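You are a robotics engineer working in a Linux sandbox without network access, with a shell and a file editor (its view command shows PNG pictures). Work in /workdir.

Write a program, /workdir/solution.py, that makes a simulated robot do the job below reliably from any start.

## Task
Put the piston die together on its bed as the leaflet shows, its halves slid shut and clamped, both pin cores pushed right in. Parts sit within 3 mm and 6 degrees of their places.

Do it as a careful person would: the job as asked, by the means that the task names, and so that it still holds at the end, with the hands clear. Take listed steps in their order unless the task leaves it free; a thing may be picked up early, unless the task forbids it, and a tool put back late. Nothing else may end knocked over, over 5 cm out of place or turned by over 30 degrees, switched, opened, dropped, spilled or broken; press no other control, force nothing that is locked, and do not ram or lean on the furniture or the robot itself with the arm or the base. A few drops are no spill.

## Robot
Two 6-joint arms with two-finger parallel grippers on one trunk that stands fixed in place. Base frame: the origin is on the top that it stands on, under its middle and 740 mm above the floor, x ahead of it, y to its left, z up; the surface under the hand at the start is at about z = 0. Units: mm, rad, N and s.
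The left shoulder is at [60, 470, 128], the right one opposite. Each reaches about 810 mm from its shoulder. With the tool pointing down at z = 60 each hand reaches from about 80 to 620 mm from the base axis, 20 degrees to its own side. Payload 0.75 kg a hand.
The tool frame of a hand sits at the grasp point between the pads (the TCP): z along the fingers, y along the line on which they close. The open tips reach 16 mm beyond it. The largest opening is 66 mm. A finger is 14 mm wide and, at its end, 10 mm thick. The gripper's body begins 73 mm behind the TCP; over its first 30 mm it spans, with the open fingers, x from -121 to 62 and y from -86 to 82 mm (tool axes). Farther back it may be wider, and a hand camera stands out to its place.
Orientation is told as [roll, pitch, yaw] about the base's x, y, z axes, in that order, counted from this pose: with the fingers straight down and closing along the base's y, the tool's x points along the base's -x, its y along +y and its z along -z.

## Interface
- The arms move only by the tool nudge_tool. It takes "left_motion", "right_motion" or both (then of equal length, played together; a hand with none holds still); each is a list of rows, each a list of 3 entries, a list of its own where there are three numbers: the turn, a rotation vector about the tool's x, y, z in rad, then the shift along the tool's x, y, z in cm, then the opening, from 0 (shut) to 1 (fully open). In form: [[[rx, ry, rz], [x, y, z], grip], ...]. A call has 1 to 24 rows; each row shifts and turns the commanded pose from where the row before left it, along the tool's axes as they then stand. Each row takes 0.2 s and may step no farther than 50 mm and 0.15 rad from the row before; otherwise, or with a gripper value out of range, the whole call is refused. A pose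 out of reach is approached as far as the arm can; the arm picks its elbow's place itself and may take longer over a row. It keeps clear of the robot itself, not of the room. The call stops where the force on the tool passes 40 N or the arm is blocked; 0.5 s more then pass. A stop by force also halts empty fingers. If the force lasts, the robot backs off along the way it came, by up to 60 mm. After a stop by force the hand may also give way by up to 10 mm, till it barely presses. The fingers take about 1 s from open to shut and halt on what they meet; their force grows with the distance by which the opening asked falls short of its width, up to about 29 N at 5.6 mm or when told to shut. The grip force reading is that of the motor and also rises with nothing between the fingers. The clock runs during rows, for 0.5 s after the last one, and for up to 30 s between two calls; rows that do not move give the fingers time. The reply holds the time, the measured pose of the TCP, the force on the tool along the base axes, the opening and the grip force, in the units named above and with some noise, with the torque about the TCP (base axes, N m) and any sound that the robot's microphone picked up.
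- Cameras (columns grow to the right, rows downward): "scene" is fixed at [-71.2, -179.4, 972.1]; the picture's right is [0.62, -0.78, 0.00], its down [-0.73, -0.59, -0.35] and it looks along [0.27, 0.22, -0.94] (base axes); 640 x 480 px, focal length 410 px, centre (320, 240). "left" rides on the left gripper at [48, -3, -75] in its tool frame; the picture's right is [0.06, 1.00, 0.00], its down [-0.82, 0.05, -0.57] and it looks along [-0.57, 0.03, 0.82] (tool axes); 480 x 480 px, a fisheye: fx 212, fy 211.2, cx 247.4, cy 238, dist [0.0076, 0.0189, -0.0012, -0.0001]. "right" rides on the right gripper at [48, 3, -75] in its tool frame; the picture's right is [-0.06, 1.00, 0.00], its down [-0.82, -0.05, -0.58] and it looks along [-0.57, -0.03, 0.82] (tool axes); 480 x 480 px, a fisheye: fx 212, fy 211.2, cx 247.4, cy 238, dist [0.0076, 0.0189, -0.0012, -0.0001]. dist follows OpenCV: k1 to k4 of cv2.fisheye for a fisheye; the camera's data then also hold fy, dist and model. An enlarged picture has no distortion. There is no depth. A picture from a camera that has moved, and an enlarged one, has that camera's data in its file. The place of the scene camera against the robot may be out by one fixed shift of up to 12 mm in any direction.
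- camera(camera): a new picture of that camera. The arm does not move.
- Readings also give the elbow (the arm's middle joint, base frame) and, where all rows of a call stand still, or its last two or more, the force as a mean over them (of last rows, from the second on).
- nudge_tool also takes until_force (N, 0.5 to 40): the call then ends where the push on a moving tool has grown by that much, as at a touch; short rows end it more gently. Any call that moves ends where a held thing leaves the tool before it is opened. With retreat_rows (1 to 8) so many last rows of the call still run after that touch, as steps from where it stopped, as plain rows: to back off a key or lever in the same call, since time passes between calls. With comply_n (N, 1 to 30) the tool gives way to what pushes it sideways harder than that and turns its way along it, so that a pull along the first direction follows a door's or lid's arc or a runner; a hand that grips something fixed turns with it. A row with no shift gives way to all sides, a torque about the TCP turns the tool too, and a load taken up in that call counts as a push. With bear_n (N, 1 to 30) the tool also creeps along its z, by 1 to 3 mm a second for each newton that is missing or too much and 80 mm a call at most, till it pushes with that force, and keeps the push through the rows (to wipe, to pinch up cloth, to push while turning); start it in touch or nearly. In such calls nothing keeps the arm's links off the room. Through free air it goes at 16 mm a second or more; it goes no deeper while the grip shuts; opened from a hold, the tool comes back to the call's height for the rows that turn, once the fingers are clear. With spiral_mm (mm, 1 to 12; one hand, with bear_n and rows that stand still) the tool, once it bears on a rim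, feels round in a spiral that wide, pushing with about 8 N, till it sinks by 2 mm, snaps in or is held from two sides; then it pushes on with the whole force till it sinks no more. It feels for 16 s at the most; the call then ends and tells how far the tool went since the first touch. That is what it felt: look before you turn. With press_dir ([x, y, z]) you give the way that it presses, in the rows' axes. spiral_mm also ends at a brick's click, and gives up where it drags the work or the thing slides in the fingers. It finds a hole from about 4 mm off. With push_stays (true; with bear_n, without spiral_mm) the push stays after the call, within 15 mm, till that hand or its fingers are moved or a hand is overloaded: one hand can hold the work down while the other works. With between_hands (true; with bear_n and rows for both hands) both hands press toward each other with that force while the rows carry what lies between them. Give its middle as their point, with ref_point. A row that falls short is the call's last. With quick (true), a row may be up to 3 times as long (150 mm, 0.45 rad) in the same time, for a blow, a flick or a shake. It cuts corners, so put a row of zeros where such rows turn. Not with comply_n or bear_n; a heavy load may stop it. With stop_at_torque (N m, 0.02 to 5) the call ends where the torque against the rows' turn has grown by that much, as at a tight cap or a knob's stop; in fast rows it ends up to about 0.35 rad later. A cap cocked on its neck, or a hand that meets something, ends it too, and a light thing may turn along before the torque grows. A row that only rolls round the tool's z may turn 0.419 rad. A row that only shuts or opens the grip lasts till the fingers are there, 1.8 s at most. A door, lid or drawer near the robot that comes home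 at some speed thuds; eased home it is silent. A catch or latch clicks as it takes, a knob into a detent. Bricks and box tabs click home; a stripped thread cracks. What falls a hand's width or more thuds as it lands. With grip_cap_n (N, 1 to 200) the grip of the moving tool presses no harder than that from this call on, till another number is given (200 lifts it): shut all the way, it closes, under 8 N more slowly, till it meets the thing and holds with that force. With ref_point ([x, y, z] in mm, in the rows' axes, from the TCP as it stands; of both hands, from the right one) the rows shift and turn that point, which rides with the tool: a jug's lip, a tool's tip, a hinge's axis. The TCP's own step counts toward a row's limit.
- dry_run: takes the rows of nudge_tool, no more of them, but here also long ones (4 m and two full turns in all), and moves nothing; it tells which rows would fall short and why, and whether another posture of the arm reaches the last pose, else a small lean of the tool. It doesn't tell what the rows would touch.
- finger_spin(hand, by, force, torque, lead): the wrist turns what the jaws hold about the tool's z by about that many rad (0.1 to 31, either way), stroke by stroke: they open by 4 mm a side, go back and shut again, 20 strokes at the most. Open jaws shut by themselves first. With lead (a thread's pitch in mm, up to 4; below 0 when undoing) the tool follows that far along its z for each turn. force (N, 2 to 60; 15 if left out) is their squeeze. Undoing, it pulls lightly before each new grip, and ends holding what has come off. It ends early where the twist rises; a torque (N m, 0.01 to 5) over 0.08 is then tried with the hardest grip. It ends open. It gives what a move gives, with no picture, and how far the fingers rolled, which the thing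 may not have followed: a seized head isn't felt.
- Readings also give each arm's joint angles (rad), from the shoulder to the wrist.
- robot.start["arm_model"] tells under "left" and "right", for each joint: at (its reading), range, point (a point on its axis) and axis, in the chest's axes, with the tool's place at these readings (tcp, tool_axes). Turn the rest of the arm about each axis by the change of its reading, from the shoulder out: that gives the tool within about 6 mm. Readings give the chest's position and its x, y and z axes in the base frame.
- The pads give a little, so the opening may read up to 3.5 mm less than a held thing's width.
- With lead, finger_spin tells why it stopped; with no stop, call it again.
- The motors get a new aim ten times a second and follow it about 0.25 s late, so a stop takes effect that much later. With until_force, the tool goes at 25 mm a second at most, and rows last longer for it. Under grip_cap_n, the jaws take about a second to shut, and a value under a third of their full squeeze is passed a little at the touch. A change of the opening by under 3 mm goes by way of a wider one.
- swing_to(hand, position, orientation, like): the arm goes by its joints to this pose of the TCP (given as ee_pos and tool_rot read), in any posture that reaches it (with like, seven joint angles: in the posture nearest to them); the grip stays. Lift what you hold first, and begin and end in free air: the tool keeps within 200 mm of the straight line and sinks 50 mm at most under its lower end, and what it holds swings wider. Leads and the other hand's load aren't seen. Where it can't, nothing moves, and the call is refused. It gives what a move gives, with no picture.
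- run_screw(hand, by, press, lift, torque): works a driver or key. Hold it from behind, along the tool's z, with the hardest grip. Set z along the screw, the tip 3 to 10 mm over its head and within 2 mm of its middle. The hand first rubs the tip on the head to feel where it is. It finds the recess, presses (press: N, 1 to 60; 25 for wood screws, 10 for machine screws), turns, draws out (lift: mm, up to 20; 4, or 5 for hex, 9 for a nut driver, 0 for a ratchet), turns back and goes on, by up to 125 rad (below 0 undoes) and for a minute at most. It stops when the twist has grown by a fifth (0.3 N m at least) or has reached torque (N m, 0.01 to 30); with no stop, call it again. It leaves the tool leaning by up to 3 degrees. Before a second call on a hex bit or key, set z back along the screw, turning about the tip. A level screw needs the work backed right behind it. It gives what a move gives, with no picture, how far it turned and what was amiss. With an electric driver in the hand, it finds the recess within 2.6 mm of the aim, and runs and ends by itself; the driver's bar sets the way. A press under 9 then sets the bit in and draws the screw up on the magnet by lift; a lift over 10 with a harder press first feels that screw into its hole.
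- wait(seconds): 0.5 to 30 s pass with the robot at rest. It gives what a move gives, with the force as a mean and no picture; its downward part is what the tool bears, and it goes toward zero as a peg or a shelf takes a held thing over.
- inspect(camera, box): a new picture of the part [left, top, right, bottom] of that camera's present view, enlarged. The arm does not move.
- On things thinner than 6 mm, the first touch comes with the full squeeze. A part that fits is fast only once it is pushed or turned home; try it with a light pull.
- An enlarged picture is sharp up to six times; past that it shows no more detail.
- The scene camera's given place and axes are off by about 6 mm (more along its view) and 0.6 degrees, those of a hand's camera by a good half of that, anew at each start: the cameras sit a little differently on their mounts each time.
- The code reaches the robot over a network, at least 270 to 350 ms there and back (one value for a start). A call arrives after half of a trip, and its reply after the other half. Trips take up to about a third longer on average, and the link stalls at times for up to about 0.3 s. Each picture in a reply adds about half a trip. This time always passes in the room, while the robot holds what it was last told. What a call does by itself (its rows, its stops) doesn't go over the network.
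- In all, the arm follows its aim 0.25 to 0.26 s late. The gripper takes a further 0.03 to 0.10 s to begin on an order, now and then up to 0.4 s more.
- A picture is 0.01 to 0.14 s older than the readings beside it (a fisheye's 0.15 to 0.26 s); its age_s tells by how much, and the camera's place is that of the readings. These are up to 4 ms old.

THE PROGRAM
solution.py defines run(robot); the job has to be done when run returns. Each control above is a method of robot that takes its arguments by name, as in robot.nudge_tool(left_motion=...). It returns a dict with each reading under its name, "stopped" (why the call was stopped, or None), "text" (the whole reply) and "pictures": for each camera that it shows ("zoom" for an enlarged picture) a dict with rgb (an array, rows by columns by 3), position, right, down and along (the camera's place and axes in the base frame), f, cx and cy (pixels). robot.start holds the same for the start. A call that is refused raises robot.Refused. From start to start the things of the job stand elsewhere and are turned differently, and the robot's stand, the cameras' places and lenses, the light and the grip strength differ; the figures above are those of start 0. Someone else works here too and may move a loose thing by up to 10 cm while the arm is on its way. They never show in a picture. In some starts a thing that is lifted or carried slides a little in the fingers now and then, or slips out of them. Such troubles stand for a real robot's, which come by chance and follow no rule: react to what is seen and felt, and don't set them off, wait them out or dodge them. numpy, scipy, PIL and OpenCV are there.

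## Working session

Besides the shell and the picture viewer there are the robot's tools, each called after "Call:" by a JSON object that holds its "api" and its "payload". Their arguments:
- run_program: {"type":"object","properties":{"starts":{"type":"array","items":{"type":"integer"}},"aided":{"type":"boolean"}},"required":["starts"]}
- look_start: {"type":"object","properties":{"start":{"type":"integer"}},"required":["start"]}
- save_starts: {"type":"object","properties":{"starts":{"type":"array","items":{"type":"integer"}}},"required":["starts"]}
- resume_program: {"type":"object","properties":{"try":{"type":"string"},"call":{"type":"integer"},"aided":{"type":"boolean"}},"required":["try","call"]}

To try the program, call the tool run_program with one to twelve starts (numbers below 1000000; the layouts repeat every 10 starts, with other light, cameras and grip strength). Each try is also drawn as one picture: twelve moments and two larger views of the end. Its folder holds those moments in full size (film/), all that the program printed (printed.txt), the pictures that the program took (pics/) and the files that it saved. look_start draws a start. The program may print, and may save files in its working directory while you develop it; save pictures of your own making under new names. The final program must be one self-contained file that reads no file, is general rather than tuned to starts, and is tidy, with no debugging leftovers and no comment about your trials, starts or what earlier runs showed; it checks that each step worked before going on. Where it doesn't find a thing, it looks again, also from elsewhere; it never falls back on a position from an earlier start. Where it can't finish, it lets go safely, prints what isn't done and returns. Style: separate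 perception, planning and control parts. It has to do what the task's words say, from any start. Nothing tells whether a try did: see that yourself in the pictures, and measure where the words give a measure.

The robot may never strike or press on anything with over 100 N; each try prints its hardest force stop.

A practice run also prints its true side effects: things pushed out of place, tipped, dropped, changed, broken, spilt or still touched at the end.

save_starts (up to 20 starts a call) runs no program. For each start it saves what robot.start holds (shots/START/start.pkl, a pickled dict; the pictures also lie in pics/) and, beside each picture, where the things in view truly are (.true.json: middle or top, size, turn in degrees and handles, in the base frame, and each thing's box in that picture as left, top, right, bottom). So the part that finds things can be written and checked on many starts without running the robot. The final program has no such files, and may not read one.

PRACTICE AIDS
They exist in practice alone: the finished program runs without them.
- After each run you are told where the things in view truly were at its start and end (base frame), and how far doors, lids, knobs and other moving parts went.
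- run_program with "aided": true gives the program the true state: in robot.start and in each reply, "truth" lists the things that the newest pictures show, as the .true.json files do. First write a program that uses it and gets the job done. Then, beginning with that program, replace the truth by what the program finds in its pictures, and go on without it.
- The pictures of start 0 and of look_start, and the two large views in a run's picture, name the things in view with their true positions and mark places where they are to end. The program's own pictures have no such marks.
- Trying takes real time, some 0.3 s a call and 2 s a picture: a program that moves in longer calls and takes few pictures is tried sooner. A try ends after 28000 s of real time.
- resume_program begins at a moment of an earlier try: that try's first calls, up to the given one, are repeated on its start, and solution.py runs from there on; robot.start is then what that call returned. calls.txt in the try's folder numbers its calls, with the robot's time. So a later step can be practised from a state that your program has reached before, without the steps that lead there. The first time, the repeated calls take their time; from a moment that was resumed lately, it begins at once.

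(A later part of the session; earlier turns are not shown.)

```bash
cd /workdir && ls && wc -l src/*.py && cat dev/opts.py && cat build.sh && cat src/70_job.py
```

```text
build.sh
dev
pics
runs
shots
solution.py
src
start0
tmp
   246 src/10_geometry.py
   192 src/20_models.py
   122 src/25_kin.py
   297 src/30_vision.py
   245 src/35_find.py
   216 src/40_eye.py
   289 src/45_plan.py
   170 src/50_control.py
   331 src/60_skills.py
   234 src/70_job.py
  2342 total
SKIP=(); GO_ON=True
import random as _r
DROPS=sorted(set(_r.SystemRandom().choices(range(16),[3,3,3,.5,.5,2,2,1,1,1,2,2,2,1,2,2],k=6)))
#!/bin/bash
# build.sh [dev files...] : concatenates src into solution.py, then any dev tail
cd /workdir; : > solution.py
for f in src/*.py; do cat $f >> solution.py; printf '\n\n' >> solution.py; done
for f in "$@"; do cat $f >> solution.py; done
python - <<'P'
s=open('/workdir/solution.py').read().rstrip()+'\n'; open('/workdir/solution.py','w').write(s); compile(s,'solution.py','exec')
P
# =============================================================================================
# The job
# =============================================================================================

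# Where a hand goes to look over its side of the table: x, y, z, turn, and the fingers' opening.
OUTLOOKS = [(215, 150, 215, -20, 66), (320, 270, 200, -20, 35), (110, 190, 190, -80, 15)]
SPARE_OUTLOOKS = [(250, 60, 250, 0, 66), (180, 100, 250, -45, 66), (290, 130, 240, -70, 66)]
# Points of the table's left side to look down on when something is missing.
NOOKS = [(60, 80), (40, 280), (200, 330), (350, 300), (340, 90), (200, 180)]
RACKS = {"left": ["core rack", "pin rack"], "right": ["dowel rack", "pin rack"]}
LOOSE = ["left half", "right half", "crown die", "clamp", "clamp", "pouring cup", "foam filter",
         "feeder sleeve", "ring insert"]
ATTEMPTS = 8


class Job:
    def __init__(self, robot):
        self.bench, self.mishaps = Bench(), (Trouble, robot.Refused)
        self.hands = [Hand(robot, self.bench, side) for side in ("right", "left")]
        bed, die = self.bed_frame, self.die_frame
        self.seats = [
            Seat("right side core", "side core", bed, placed(0, 0, DISC_TOP, 180), 15, 6, play=1.0),
            Seat("left side core", "side core", bed, placed(0, 0, DISC_TOP), 15, 6, play=1.0),
            Seat("wedge core", "wedge core", bed, placed(0, 0, DISC_TOP), 46, 7, play=1.0),
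            Seat("left half", "left half", bed, placed(0, 0, BED_TOP), 8, 2.5, play=1.1, slide=(0, 32, 0)),
            Seat("right half", "right half", bed, placed(0, 0, BED_TOP), 8, 2.5, play=1.1, slide=(0, -32, 0)),
            Seat("far clamp", "clamp", die, placed(51, 0, 28), 18, 7, play=1.4),
            Seat("near clamp", "clamp", die, placed(-77, 0, 28), 18, 7, play=1.4),
            Seat("left pin core", "pin core", die, Pose([0, 44, 20.3], LYING), 26, 6, way=(0, -1, 0)),
            Seat("right pin core", "pin core", die, Pose([0, -44, 20.3], LYING.T), 26, 6, way=(0, 1, 0)),
            Seat("ring insert", "ring insert", die, placed(0, 0, 38), 10, 8.5, short=6),
            Seat("left dowel", "dowel", die, placed(29, 26, 38), 10, 4.5),
            Seat("right dowel", "dowel", die, placed(29, -26, 38), 10, 4.5),
            Seat("foam filter", "foam filter", die, placed(-50, 0, 39), 9, 5.5),
            Seat("crown die", "crown die", die, placed(0, 0, 48), 18, 4),
            Seat("pouring cup", "pouring cup", die, placed(-50, 0, 48), 7, 3.5),
            Seat("feeder sleeve", "feeder sleeve", self.crown_frame, placed(0, 0, 10), 14, 7),
        ]

    def named(self, name):
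        return [thing for thing in self.bench.things if thing.name == name]

    def bed_frame(self):
        return self.bench.bed.pose

    def die_frame(self):
        left, right = self.named("left half")[0].pose, self.named("right half")[0].pose
        middle = left.toward(right, 0.5)
        return placed(*middle.t[:2], BED_TOP, middle.yaw)

    def crown_frame(self):
        return self.named("crown die")[0].pose

    def use(self, hand):
        for other in self.hands:
            if other is not hand:
                other.park()
        return hand

    def nearest_hands(self, y):
        return sorted(self.hands, key=lambda hand: -hand.sign * y)

    def survey(self):
        """Looks over the table with each hand, and finds the bed, the racks and the loose parts."""
        bench, views = self.bench, []
        for hand in self.hands:
            racks, own = [bench.add(name) for name in RACKS[hand.arm.hand]], []
            for number, (*place, opening) in enumerate(OUTLOOKS + SPARE_OUTLOOKS):
                if number >= len(OUTLOOKS) and len(own) > 1:
                    break
                self.use(hand).travel(hand.over(*place), opening)
                view = hand.eye.look()
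                hand.eye.measure_fingers(hand.eye.last.picture)
                own += [view] if view else []
                for rack in racks:
                    if rack.pose is None:
                        bench.find(rack, own)
            if not own:
                raise Trouble("the bed isn't to be seen")
            views += own
        bench.leaflet = find_leaflet(views, bench.scenery())
        for name in LOOSE:
            bench.find(bench.add(name), views)

    def overlook(self, point, count, height=170):
        """Takes a hand to places above a point, one after another."""
        hand = self.use(self.nearest_hands(point[1] - self.bench.bed.pose.t[1] / 2)[0])
        reachable = (pose for pose in vantages(hand.calibration, hand.obstacles(), point, height, hand.sign)
                     if hand.arm.can_follow(hand.route(hand.arm.pose, pose)))
        for pose in itertools.islice(reachable, count):
            hand.travel(pose, FULL_GAP)
            yield hand

    def seek(self, thing, seat):
        """Looks for a thing round its last place, and then all over the table."""
        if thing.pose is not None:
            thing.lose(thing.centre)
        points = [np.array([x, side * y, 0.0]) for side in (1, -1) for x, y in NOOKS]
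        places, hands = [thing.former] if thing.former else [], []
        if thing.lost_at is not None:
            points.sort(key=lambda point: np.linalg.norm(point - thing.lost_at))
            hands = self.overlook(thing.lost_at, 3)
            if np.linalg.norm((thing.lost_at - seat.pose.t)[:2]) < 65:
                places += [seat.pose.shifted(seat.way_out * out) for out in (0, 6, 13, 22, 32)]
        for hand in itertools.chain(hands, *(self.overlook(point, 1) for point in points)):
            views = [hand.eye.look() or hand.eye.last]
            if self.bench.find_again(thing, views, places) if thing.loose else self.bench.find(thing, views):
                self.hands[0].note("found", thing.name, thing.pose.t, thing.pose.tilt, thing.pose.yaw)
                return

    def part_for(self, seat):
        """The part that is to go into a seat. Such parts, or their rack, are sought if they are missing."""
        for thing in self.bench.missing():
            if seat.name in [thing.name] + [name for name, _ in SEATS.get(thing.name, [])]:
                self.seek(thing, seat)
        things = [thing for thing in self.named(seat.name) if not thing.fitted and thing not in self.bench.missing()]
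        if not things:
            raise Trouble(f"the {seat.name} isn't to be seen")
        return min(things, key=lambda thing: (not thing.fallen, np.linalg.norm(thing.centre - seat.before(100).t)))

    def moves(self, thing, seat):
        """Yields (hand, grasp, goal) to move a part to its seat or to a spot on its way: easy ones first."""
        short = seat.enough - 2.5 if thing.pose.tilt > 45 and not seat.level else seat.short
        places = [seat.before(short), seat.pose.shifted(-short * seat.way), seat.before(seat.entry + 12)]
        planners = {hand: GraspPlanner(hand.calibration, hand.obstacles(thing), thing, places)
                    for hand in self.nearest_hands(thing.centre[1] - seat.pose.t[1] / 2)}
        for limit in (GraspPlanner.EASY, 48, 80):
            for hand, planner in planners.items():
                for grasp in itertools.islice(planner.grasps(thing.pose, limit), 10):
                    yield hand, grasp, seat.spun(grasp.spin)
            for hand, planner in planners.items():
                for grasp, pose in itertools.islice(planner.detours(planners.values(), limit), 6):
                    yield hand, grasp, Seat(None, thing.name, Pose, pose, 2, 3, play=2.0)

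    def choose(self, thing, seat):
        """The first of the moves that the arm can make."""
        for hand, grasp, goal in self.moves(thing, seat):
            start, end = grasp.source @ grasp.pose, goal.before(goal.short) @ grasp.pose
            if self.use(hand).arm.can_follow(hand.route(hand.arm.pose, start) + hand.route(start, end)):
                thing.pose = grasp.source
                thing.tried.append(start)
                return hand, grasp, goal
        raise Trouble(f"no grasp reaches the {seat.name}")

    def fit(self, seat):
        thing = self.part_for(seat)
        if thing.fallen and seat.holds(thing.pose):
            thing.fallen, thing.way_out = False, -seat.way
            return self.review(thing, seat)
        for _ in range(4):
            hand, grasp, goal = self.choose(thing, seat)
            hand.note("grasp", hand.arm.hand, grasp.cost, leaning(thing.pose @ grasp.pose), leaning(goal.pose @ grasp.pose), goal.label or (goal.pose.t[0], goal.pose.t[1], goal.pose.t[2], goal.pose.tilt))
            hand.pick(thing, grasp)
            hand.insert(goal)
            if goal.label:
                return self.confirm(hand, thing, goal)
            thing.put(goal.pose, FOUND, STANDING)
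            thing.way_out = UP
        raise Trouble(f"the {seat.name} can't be brought into the right grasp")

    def review(self, thing, seat):
        """Takes a hand to a part that is in its seat, and confirms it from there."""
        hand = self.use(self.nearest_hands(thing.centre[1] - self.bench.bed.pose.t[1] / 2)[0])
        if seat.level:
            hand.travel(Pose(seat.pose([0, 0, 12]) + 52 * UP, about_z(-90 * hand.sign) @ POINTING_DOWN), FULL_GAP)
        else:
            next(self.overlook(seat.pose.t, 1, thing.centre[2] + 70), None)
        hand.eye.look()
        self.confirm(hand, thing, seat)

    @staticmethod
    def confirm(hand, thing, seat):
        """Checks that a part sits in its seat once it is let go of, and presses it in if it stands out."""
        proud, thing.fallen = seat.short, False
        for _ in range(3):
            if proud:
                hand.press(seat, proud + 1)
            pose = hand.eye.measure(thing, [seat.pose.shifted(seat.way_out * out) for out in (0, 4, 8, 13)])
            if pose is None:
                thing.lose(seat.pose.t, fallen=True)
                raise Trouble(f"the {thing.name} isn't in its place")
            thing.put(pose, SEATED, SEATED)
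            if seat.slide.any() and abs(pose.t[2] - BED_TOP) < 2.5 and pose.tilt < 3:
                thing.put(placed(*pose.t[:2], BED_TOP, pose.yaw), SLIDING, SLIDING)
            thing.way_out = -seat.way
            pressed, (proud, beside, turned_by) = bool(proud), seat.miss(thing.pose)
            hand.note("done", seat.frame().R.T @ (pose.t - seat.pose.t), turned_by)
            if beside < 2.3 and turned_by < 5 and proud < (1.3 if seat.level and not pressed else 2.4):
                thing.fitted = True
                return
            if proud < max(0.75 * beside, 1.0):
                break
        raise Trouble(f"the {thing.name} isn't right home")

    def attempt(self, label, step, *arguments):
        """Carries out a step; if it goes wrong, says so and frees the hands. Tells whether it worked."""
        try:
            step(*arguments)
            return True
        except self.mishaps as mishap:
            print(f"{label}: {mishap}")
        for hand in self.hands:
            with contextlib.suppress(*self.mishaps):
                if hand.arm.held:
                    hand.put_back()
                elif hand.arm.pose.t[2] < 130:
                    hand.rise()
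        return False

    def complete(self, seat):
        return any(self.attempt(seat.label, self.fit, seat) for _ in range(ATTEMPTS))

    def settle(self, seat):
        """Looks at a pin core once more, as the later work may have shaken it, and pushes it right in."""
        thing = min(self.named(seat.name), key=lambda thing: np.linalg.norm(thing.pose.t - seat.pose.t))
        fine = any(self.attempt(seat.label, self.review, thing, seat) for _ in range(3))
        thing.put(thing.pose or seat.pose, SEATED, SEATED)
        return fine

    def carry_out(self):
        """Does the job in the leaflet's order. Gives the seats that are left undone."""
        undone = list(self.seats)
        if self.attempt("looking round", self.survey):
            while undone and self.complete(undone[0]):
                undone.pop(0)
        undone = undone or [seat for seat in self.seats[::-1] if seat.level and not self.settle(seat)]
        for hand in self.hands:
            self.attempt("parking", hand.park)
        return undone


def run(robot):
    undone = Job(robot).carry_out()
    print("Not done: " + ", ".join(seat.label for seat in undone) if undone else "The die is put together.")
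```

```bash
cd /workdir && cat src/35_find.py && cat src/40_eye.py
```

```text
# =============================================================================================
# Perception: finding things and keeping track of them
# =============================================================================================

# How far a thing's place may be from the last estimate (mm and degrees, along and about x, y, z).
FIXED = (0.15, 0.15, 0.02, 0.01, 0.01, 0.1)
STANDING = (1.5, 1.5, 0.1, 0.1, 0.1, 1.5)
SLIDING = (0.3, 0.4, 0.02, 0.02, 0.02, 0.5)
SEATED = (0.4, 0.4, 0.4, 0.7, 0.7, 0.7)
FOUND = (2.0, 2.0, 0.3, 0.2, 0.2, 2.0)
GUESSED = (6.0, 6.0, 0.3, 0.2, 0.2, 10.0)
FREE = (4.0, 4.0, 4.0, 6.0, 6.0, 6.0)


def covariance_of(spread):
    return np.linalg.inv(information_of(spread))


class Thing:
    """A part or fixture on the bench; its pose is None while it isn't known to lie anywhere."""

    def __init__(self, name):
        self.name, self.kind = name, KINDS[name]
        self.pose = self.covariance = self.drift = self.former = self.lost_at = None
        self.loose = name != "bed" and name not in SEATS
        self.sighted = self.doubted = self.fitted = self.fallen = False
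        self.way_out, self.tried = UP, []

    def put(self, pose, spread, drift):
        self.pose, self.covariance, self.drift = pose, covariance_of(spread), drift
        self.doubted = False

    def lift(self):
        self.former, self.pose = self.pose or self.former, None

    def lose(self, at, fallen=False):
        self.lift()
        self.lost_at, self.way_out, self.fallen, self.tried = at, UP, self.fallen or fallen, []

    def body(self, matched=True):
        placement = Placement(self.pose)
        if matched and self.drift is not None:
            placement.information = np.linalg.inv(self.covariance + covariance_of(self.drift))
        return Body(self.kind.mesh, placement, matched)

    @property
    def centre(self):
        return self.pose(self.kind.mesh.centre)

    @property
    def socketed(self):
        """Whether the thing was taken out of a socket."""
        return self.name in ("side core", "wedge core", "dowel") and self.former.tilt < 10


class View:
    """A picture, the camera's placement, and the bodies that ride with the camera."""

    def __init__(self, picture, camera, riders):
        self.picture, self.camera, self.riders = picture, camera, riders

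    def fixed(self):
        camera = Placement(self.camera.pose)
        return View(self.picture, camera,
                    [Body(body.mesh, camera, False, body.offset) for body in self.riders])

    def with_bodies(self, bodies):
        return self.picture, self.camera, bodies + self.riders

    def pixels(self, points):
        return self.picture.project(self.camera.pose.inverse(points))

    def backdrop(self, pixels, known, floor):
        """Where, in a grid of pixels, a floor of this height should show beside the gripper and
        the known bodies, and how much the picture is like that floor there."""
        grid = np.stack(np.meshgrid(*(np.arange(1.5, n, 4) for n in self.picture.size)), -1)
        pose = self.camera.pose
        rays = self.picture.rays(grid.reshape(-1, 2)) @ pose.R.T
        depth, owner, _, materials = cast(self.riders + list(known), pose.t, rays)
        height = np.where(owner < 0, 0.0, pose.t[2] + depth * rays[:, 2]) - floor
        on_floor = (owner < 0) & (floor == 0) | (owner >= len(self.riders)) & (floor > 0) & (abs(height - 3) < 6)
        share, likeness = 0.0, 0.0
        for material in np.unique(np.r_[TABLE, materials[on_floor]]):
            own = np.float32(on_floor & (materials == material)).reshape(grid.shape[:2])
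            own = self.picture.sample(cv2.blur(own, (2, 2), anchor=(0, 0)), (pixels - 3.5) / 4)
            share, likeness = share + own, np.maximum(likeness, (own > 0) * self.picture.likeness(pixels, material))
        return (share > 0.8) & self.picture.shows(pixels), likeness

    def colour_match(self, body, others):
        """How well the visible surface of a body has its colours, and how much of it is visible."""
        kind_points = body.mesh.points[body.mesh.fans]
        random = np.random.default_rng(0)
        area = np.linalg.norm(np.cross(*(kind_points[:, k] - kind_points[:, 0] for k in (1, 2))), axis=1)
        chosen = kind_points[random.choice(len(area), 400, p=area / area.sum())]
        points = body.pose((random.dirichlet([1, 1, 1], 400)[:, :, None] * chosen).sum(1))
        eye, pixels = self.camera.pose.t, self.pixels(points)
        rays = unit(points - eye)
        on_body = cast([body], eye, rays)[1] == 0
        _, owner, _, materials = cast([body] + others + self.riders, eye, rays)
        seen = (owner == 0) & self.picture.shows(pixels)
        likeness = np.zeros(len(points))
        for material in np.unique(materials[seen]):
            own = seen & (materials == material)
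            likeness[own] = self.picture.likeness(pixels[None, own], material)[0]
        return likeness.sum() / max(seen.sum(), 1), seen.sum() / max(on_body.sum(), 1)


def aim_camera(view, bodies, reach):
    """Turns the camera so that the bodies' edges shift onto the picture's."""
    points = EdgePoints(*view.with_bodies(bodies), 8.0)
    if len(points) > 20:
        middle = points.pixels().mean(0)
        old, new = view.picture.rays([middle, middle + best_shift(points, reach)])
        view.camera.pose = view.camera.pose @ Pose(R=turn(np.cross(new, old)))


class Search:
    """Looks for a kind of thing in a view, by laying its outline over a map of the colours."""

    AREA = (-90.0, 560.0, -560.0, 560.0)

    def __init__(self, view, kind, floor, height, known):
        self.eye, self.kind, self.floor, self.height = view.camera.pose.t, kind, floor, height
        x0, x1, y0, y1 = self.AREA
        self.corner, self.cell = np.array([x0, y0]), kind.spacing / 0.8
        self.reach = int(1.25 * kind.whole.radius / self.cell) + 6
        grid = np.stack(np.meshgrid(np.arange(x0, x1, self.cell), np.arange(y0, y1, self.cell),
                                    [height], indexing="ij"), -1)[:, :, 0]
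        pixels = view.pixels(grid)
        seen, bare = view.backdrop(pixels, known, floor)
        seen &= unit(self.eye - grid)[..., 2] > 0.55
        self.maps = {material: np.where(seen, view.picture.likeness(pixels, material), np.float32(0.15))
                     for material in np.unique(kind.looks[1])}
        self.maps[TABLE] = np.where(seen, bare, np.float32(0.55))

    def _templates(self, pose, eye):
        """For each material, weights that reward it where it should show: the floor's round about."""
        points, materials, reach = pose(self.kind.looks[0]), self.kind.looks[1], self.reach
        order = np.argsort(points[:, 2])
        flat = eye + (points - eye) * (self.height - eye[2]) / np.minimum(points[:, 2:] - eye[2], -20)
        cells = np.rint((flat[order, :2] - pose(self.kind.whole.centre)[:2]) / self.cell)
        cells = np.clip(cells.astype(int) + reach, 0, 2 * reach)
        shown = np.zeros((2 * reach + 1,) * 2, np.uint8)
        shown[cells[:, 0], cells[:, 1]] = materials[order]
        inside = (shown != TABLE).astype(np.uint8)
        halo = cv2.dilate(inside, np.ones((9, 9))) > cv2.dilate(inside, np.ones((3, 3)))
        counts = {material: (shown == material).sum() for material in self.maps if material != TABLE}
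        total = sum(math.sqrt(count) for count in counts.values())
        weights = {material: 0.5 * (shown == material) / (math.sqrt(max(count, 1)) * total)
                   for material, count in counts.items()}
        weights[TABLE] = 0.5 * (halo / halo.sum() - inside / inside.sum())
        return weights

    def _score(self, maps, weights):
        return sum(cv2.filter2D(maps[material], -1, weights[material].astype(np.float32),
                                borderType=cv2.BORDER_REPLICATE) for material in maps)

    def _resting(self, R, cell):
        return self.kind.resting(R, np.r_[self.corner + self.cell * np.array(cell), self.floor])

    def _seeds(self, turns, count):
        """The cells where the thing, seen from straight above, fits best in some turn."""
        merit = np.max([self._score(self.maps, self._templates(self._resting(R, (0, 0)), np.r_[self.corner, 1e5]))
                        for R in turns[::2]], 0)
        merit = cv2.GaussianBlur(merit, (0, 0), 1.0)
        peaks = np.argwhere(merit == cv2.dilate(merit, np.ones((self.reach // 2 * 2 + 1,) * 2)))
        return [cell for cell in peaks[np.argsort(-merit[tuple(peaks.T)])[:count]]
                if merit[tuple(cell)] > 0.6 * merit.max()]

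    def matches(self, turns, seeds=4):
        """(score, pose) of the best place round each seed for each turn."""
        found, play = [], self.reach // 2
        for cell in self._seeds(turns, seeds):
            low = np.maximum(cell - self.reach - play, 0)
            window = tuple(slice(*ends) for ends in zip(low, cell + self.reach + play + 1))
            maps = {material: image[window] for material, image in self.maps.items()}
            for R in turns:
                score = self._score(maps, self._templates(self._resting(R, cell), self.eye))
                best = low + np.unravel_index(score.argmax(), score.shape)
                found.append((float(score.max()), self._resting(R, best)))
        return found


def turns_of(kind, rest=np.eye(3), span=360.0):
    """The different turns of a thing that rests this way up."""
    upright = abs(rest[2, 2]) > 0.9
    if upright and kind.repeats == 0:
        return [rest]
    span = min(span, 360.0 / kind.repeats if upright else 360.0)
    count = math.ceil(span / np.clip(800 / kind.whole.radius, 6, 20))
    return [about_z(span * ((k + 0.5) / count - 0.5)) @ rest for k in range(count)]


def candidates(views, kind, turns, known, floor=0.0, count=5):
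    """The likeliest distinct poses of a kind of thing in the views, beside the known bodies."""
    height = floor + np.ptp(kind.whole.points @ turns[0][2]) / 2
    found = [match for view in views for match in Search(view, kind, floor, height, known).matches(turns)]
    best = []
    for score, pose in sorted(found, key=lambda match: -match[0]):
        apart = [pose.minus(other) for other in best]
        if score > 0.25 and all(np.linalg.norm(step[:3]) > 12 or np.linalg.norm(step[3:]) > 0.5
                                for step in apart):
            best.append(pose)
        if len(best) == count:
            break
    return best


def judge(views, mesh, placement, others, reaches=(8, 4, 3)):
    """Fits a body to views whose cameras are known. Gives its share of edges that are found
    and how well its colours match, in the views that show enough of it."""
    body = Body(mesh, placement)
    views = [view.fixed() for view in views]
    views = [view for view in views if view.colour_match(body, others)[1] > 0.25]
    if not views:
        return 0.0, 0.0
    point_sets = fit([view.with_bodies([body] + others) for view in views], reaches, 3.0)
    hit, sought = np.sum([points.support(body) for points in point_sets], 0)
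    colour, visible = np.array([view.colour_match(body, others) for view in views]).T
    return hit / max(sought, 15), float(colour @ visible / max(visible.sum(), 1e-6))


def find_leaflet(views, known):
    """The leaflet's pose: its foot is where, ahead of the bed, bare table gives way to paper."""
    cell, corner = 4.0, np.array([200.0, -480.0])
    grid = np.stack(np.meshgrid(np.arange(corner[0], 660, cell), np.arange(corner[1], 481, cell),
                                [0.0], indexing="ij"), -1)[:, :, 0]
    paper, count = 0.0, 0.3
    for view in views:
        pixels = view.pixels(grid)
        seen, bare = view.backdrop(pixels, known, 0.0)
        paper = paper + seen * (view.picture.likeness(pixels, CREAM) - bare)
        count = count + seen
    paper = np.float32(paper / count)
    offsets = np.stack(np.meshgrid(np.arange(-40, 41), np.arange(-70, 71), [0], indexing="ij"), -1)[:, :, 0]
    best = (0.0, None)
    for yaw in np.arange(-26, 26.1, 1.5):
        x, y, _ = np.moveaxis(cell * offsets @ about_z(yaw), -1, 0)
        card, round_about = (x > 0) & (x < 30) & (abs(y) < 214), (abs(x) < 30) & (abs(y) < 260)
        score = cv2.filter2D(paper, -1, np.float32(2.0 * card - round_about) / round_about.sum(),
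                             borderType=cv2.BORDER_CONSTANT)
        if score.max() > best[0]:
            x, y = corner + cell * np.array(np.unravel_index(score.argmax(), score.shape))
            best = (score.max(), placed(x, y, 0, yaw))
    return best[1] if best[0] > 0.15 else None
# =============================================================================================
# Perception: the camera on a hand
# =============================================================================================

# How far a held thing may have moved in the fingers, along and about the tool's axes.
GRIPPED = (0.3, 0.3, 0.5, 0.7, 1.2, 0.7)
CLOSED_ON = (1.5, 1.5, 0.4, 2.0, 2.0, 4.0)
SLIPPED = (1.5, 0.6, 4.0, 2.0, 8.0, 2.0)


class Bench:
    """What is known of the things on the table."""

    def __init__(self):
        self.bed, self.leaflet = Thing("bed"), None
        self.things = [self.bed]

    def add(self, name):
        self.things.append(Thing(name))
        return self.things[-1]

    def known(self, *but):
        return [thing for thing in self.things if thing.pose is not None and thing not in but]

    def missing(self):
        return [thing for thing in self.things if thing.pose is None or thing.doubted]

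    def scenery(self, *but):
        card = [Body(KINDS["leaflet"].mesh, Placement(self.leaflet), False)] if self.leaflet else []
        return card + [thing.body(False) for thing in self.known(*but) if not thing.doubted]

    def _likeliest(self, thing, views, poses, spread):
        """The merit and the fitted pose of the best of some guesses; no merit, if none holds."""
        others, best = self.scenery(thing), (0.0, None)
        for pose in poses:
            placement = Placement(pose, spread)
            edges, colour = judge(views, thing.kind.whole, placement, others)
            if edges > 0.62 and colour > 0.45 and edges + colour > best[0]:
                best = (edges + colour, placement.pose)
            if best[0] > 1.5:
                break
        return best

    def find(self, thing, views):
        """Seeks a thing that stands on the table. A rack brings its parts with it."""
        kind = thing.kind
        merit, pose = self._likeliest(
            thing, views, candidates(views, kind, turns_of(kind), self.scenery(thing)), GUESSED)
        if merit:
            thing.put(pose, FOUND, STANDING if thing.loose else FIXED)
            for name, seat in SEATS.get(thing.name, []):
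                self.add(name).put(thing.pose @ seat, (2.0, 2.0, 0.4, 0.7, 0.7, 2.0), SEATED)
        return merit > 0

    def find_again(self, thing, views, places):
        """Seeks a part at some likely places, and any way up on the table, the bed and the die."""
        kind, known = thing.kind, self.scenery(thing)
        floors = [0.0] + [BED_TOP, BED_TOP + HALF_HEIGHT] * thing.fallen
        found = [(*self._likeliest(thing, views, places, (2.0, 2.0, 1.0, 2.0, 2.0, 3.0)), FOUND, SEATED)]
        guesses = [candidates(views, kind, turns_of(kind, rest), known, floor, 3)
                   for floor in floors for rest in kind.rests]
        found += [(*self._likeliest(thing, views, poses, GUESSED), FOUND, STANDING) for poses in guesses]
        if thing.fallen and max(one[0] for one in found) < 1.4:
            found += [(*self._likeliest(thing, views, poses, FREE), FREE, SEATED) for poses in guesses]
        merit, *estimate = max(found, key=lambda one: one[0])
        if merit > 1.25:
            thing.put(*estimate)
        return merit > 1.25


def gripper_bodies(placement, tool, gap, matched=False):
    """The gripper's bodies, where the tool has this pose within the placement."""
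    sides = [tool @ side @ Pose([0, gap / 2, 0]) for side in (Pose(), MIRROR)]
    return ([Body(FINGER, placement, matched, side) for side in sides]
            + [Body(KNUCKLE, placement, False, side) for side in sides]
            + [Body(PALM, placement, False, tool)])


class Eye:
    """Keeps an arm's calibration, the things' places and the held thing's pose up to date."""

    def __init__(self, robot, bench, arm):
        self.robot, self.bench, self.arm, self.calibration = robot, bench, arm, arm.calibration
        self.lens, self.last = Picture(robot.start["pictures"][arm.hand]), None
        self.finger_pictures = []
        self.measure_fingers(self.lens)

    def snap(self, focus=None, size=170):
        """A new view: the whole picture, or the part round a point enlarged."""
        arm = self.arm
        if focus is None:
            data = self.robot.camera(camera=arm.hand)["pictures"][arm.hand]
        else:
            pixel = self.lens.project(self.calibration.camera(arm.angles).pose.inverse(focus))
            corner = np.clip(pixel - size / 2, 60, 420 - size).astype(int)
            box = np.r_[corner, corner + size].tolist()
            data = self.robot.inspect(camera=arm.hand, box=box)["pictures"]["zoom"]
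        picture = Picture(data, self.lens.table, focus is None)
        if focus is None:
            self.lens = picture
        camera, tool = self.calibration.camera(arm.angles), self.calibration.camera_in_tool.inverse
        riders = gripper_bodies(camera, tool, arm.gap)
        if arm.held:
            riders.append(Body(arm.held.kind.mesh, camera, False, tool @ arm.hold))
        self.last = View(picture, camera, riders)
        return self.last

    def locate(self, view, widen=1.0):
        """Fits the camera and the known things to a view. Tells whether that worked."""
        things = self.bench.known()
        bodies = [thing.body(not thing.doubted) for thing in things]
        spread = np.sqrt(np.diag(np.linalg.inv(view.camera.information)))
        reach = widen * 3 * view.picture.focal[0] * (spread[:3].max() / 200 + spread[3:].max())
        aim_camera(view, bodies, int(np.clip(reach, 8, 60)))
        points, = fit([view.with_bodies(bodies)], (8 * widen, 4, 3), 5.0)
        hit, sought = points.support()
        if hit < 30 or hit < 0.5 * sought:
            view.camera.pose = view.camera.prior
            return False
        self.calibration.learn(self.arm.angles, view.camera)
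        for thing, body in zip(things, bodies):
            hit, sought = points.support(body)
            thing.sighted = sought >= 12 and hit >= 0.55 * sought
            if thing.sighted and thing.drift is not None:
                thing.pose, thing.covariance = body.pose, body.placement.covariance
            elif thing.loose and not thing.fitted and sought >= 25 and hit < 0.35 * sought:
                thing.doubted = True
        return True

    def locate_by_bed(self, view):
        """Finds the bed in a view whose camera may be far from where it is thought to be."""
        bed, forecast = self.bench.bed, view.camera.pose
        for apparent in candidates([view], bed.kind, turns_of(bed.kind, span=48), [], count=3):
            placement = Placement(bed.pose or apparent, None if bed.pose else (40, 40, 0.01, 0.01, 0.01, 20))
            view.camera.pose = placement.pose @ apparent.inverse @ forecast
            body = Body(bed.kind.mesh, placement)
            aim_camera(view, [body], 20)
            hit, sought = fit([view.with_bodies([body])], (16, 12, 8, 5, 3), 4.0)[0].support()
            if hit > 60 and hit > 0.65 * sought:
                bed.pose = body.pose
                view.camera.information = self.calibration.loosen_base(self.arm.angles)
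                view.camera.prior = forecast
                fit([view.with_bodies([bed.body()])], (4, 3), 4.0)
                self.calibration.learn(self.arm.angles, view.camera)
                return True
        view.camera.pose = forecast
        return False

    def look(self, focus=None):
        """Takes a picture and learns from it. Gives the view, or None if it couldn't be placed."""
        view = self.snap(focus)
        located = self.calibration.anchored and (self.locate(view) or self.locate(view, 2.5))
        if not located and focus is None:
            located = self.locate_by_bed(view)
        return view if located else None

    def measure(self, thing, poses):
        """Looks closely at a thing just let go of, and fits it from the first of the poses, or from
        another that suits the picture much better. Gives the pose, or None if it isn't there."""
        thing.put(poses[0], SEATED, SEATED)
        thing.doubted = True
        view, mesh = self.look(thing.centre) or self.last, thing.kind.mesh
        best = (0.3, None)
        for pose in poses:
            placement = Placement(pose, ((0.5, 0.5, 1.0) if pose.tilt < 45 else (0.3, 1.0, 0.1)) + (1.0,) * 3)
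            edges, colour = judge([view], mesh, placement, self.bench.scenery(), (6, 3))
            if edges - 0.12 * (pose is not poses[0]) > best[0] and colour > 0.2:
                best = (edges, placement.pose)
            if best[0] > 0.68:
                break
        return best[1]

    def measure_fingers(self, picture):
        """Learns where the empty fingers lie before the camera: first from their bare outline."""
        self.finger_pictures.append((picture, self.arm.gap))
        mount, camera, fits = self.calibration.mount, Placement(Pose()), []
        for first, reaches in ((Pose(), (24, 16, 10, 5)), (self.calibration.fingers, (4,))):
            placement = Placement(Pose(), (4.0, 4.0, 4.0, 0.4, 0.4, 0.4))
            placement.pose = mount.inverse @ first @ mount
            views = [(picture, camera, gripper_bodies(placement, mount.inverse, gap, True))
                     for picture, gap in self.finger_pictures]
            fit([(picture.without_dark(), *rest) for picture, *rest in views], reaches, 4.0)
            fits.append((sum(points.support()[0] for points in fit(views, (3, 2), 4.0)), placement))
        self.calibration.fingers = mount @ max(fits, key=lambda one: one[0])[1].pose @ mount.inverse

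    def _fit_held(self, view, spread, reaches, first=Pose()):
        """Fits the held part to a view. Gives its edges found and sought, and its pose in the tool."""
        arm, camera = self.arm, Placement(view.camera.pose)
        tool = camera.pose @ self.calibration.camera_in_tool.inverse
        placement = Placement(tool @ Pose(PAD), spread, tool.R)
        placement.pose = placement.pose @ first
        body = Body(arm.held.kind.mesh, placement, True, Pose(-PAD) @ arm.gripped)
        others = self.bench.scenery() + gripper_bodies(Placement(tool), Pose(), arm.gap)
        points, = fit([(view.picture, camera, [body] + others)], reaches, 4.0)
        return (*points.support(within=1.6), tool.inverse @ body.pose)

    def see_gripped(self, view):
        """Finds how the fingers have moved the part in closing on it."""
        self.see_held(view, CLOSED_ON)
        self.arm.gripped, self.arm.slid = self.arm.hold, False

    def see_held(self, view, spread=GRIPPED):
        """Finds how the held part lies in the fingers, and whether it has slid there."""
        arm = self.arm
        hit, sought, hold = self._fit_held(view, spread, (8, 5, 3))
        firsts = [Pose()] if hit > 0.6 * sought else [placed(yaw=-4), placed(yaw=4)] + [
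            Pose([0, 0, z], about_y(lean)) for z in (0, 4) for lean in (0, -12, 12)]
        slipped = max((self._fit_held(view, SLIPPED, (16, 10, 6, 3), first) for first in firsts),
                      key=lambda one: one[0] / (one[1] + 20))
        if slipped[0] / (slipped[1] + 20) > max(hit / (sought + 20) + 0.08, 0.42):
            hit, sought, hold = slipped
            arm.gripped, arm.slid = hold, True
        if hit > max(15, 0.4 * sought):
            arm.hold = hold
        else:
            arm.slid = True
```

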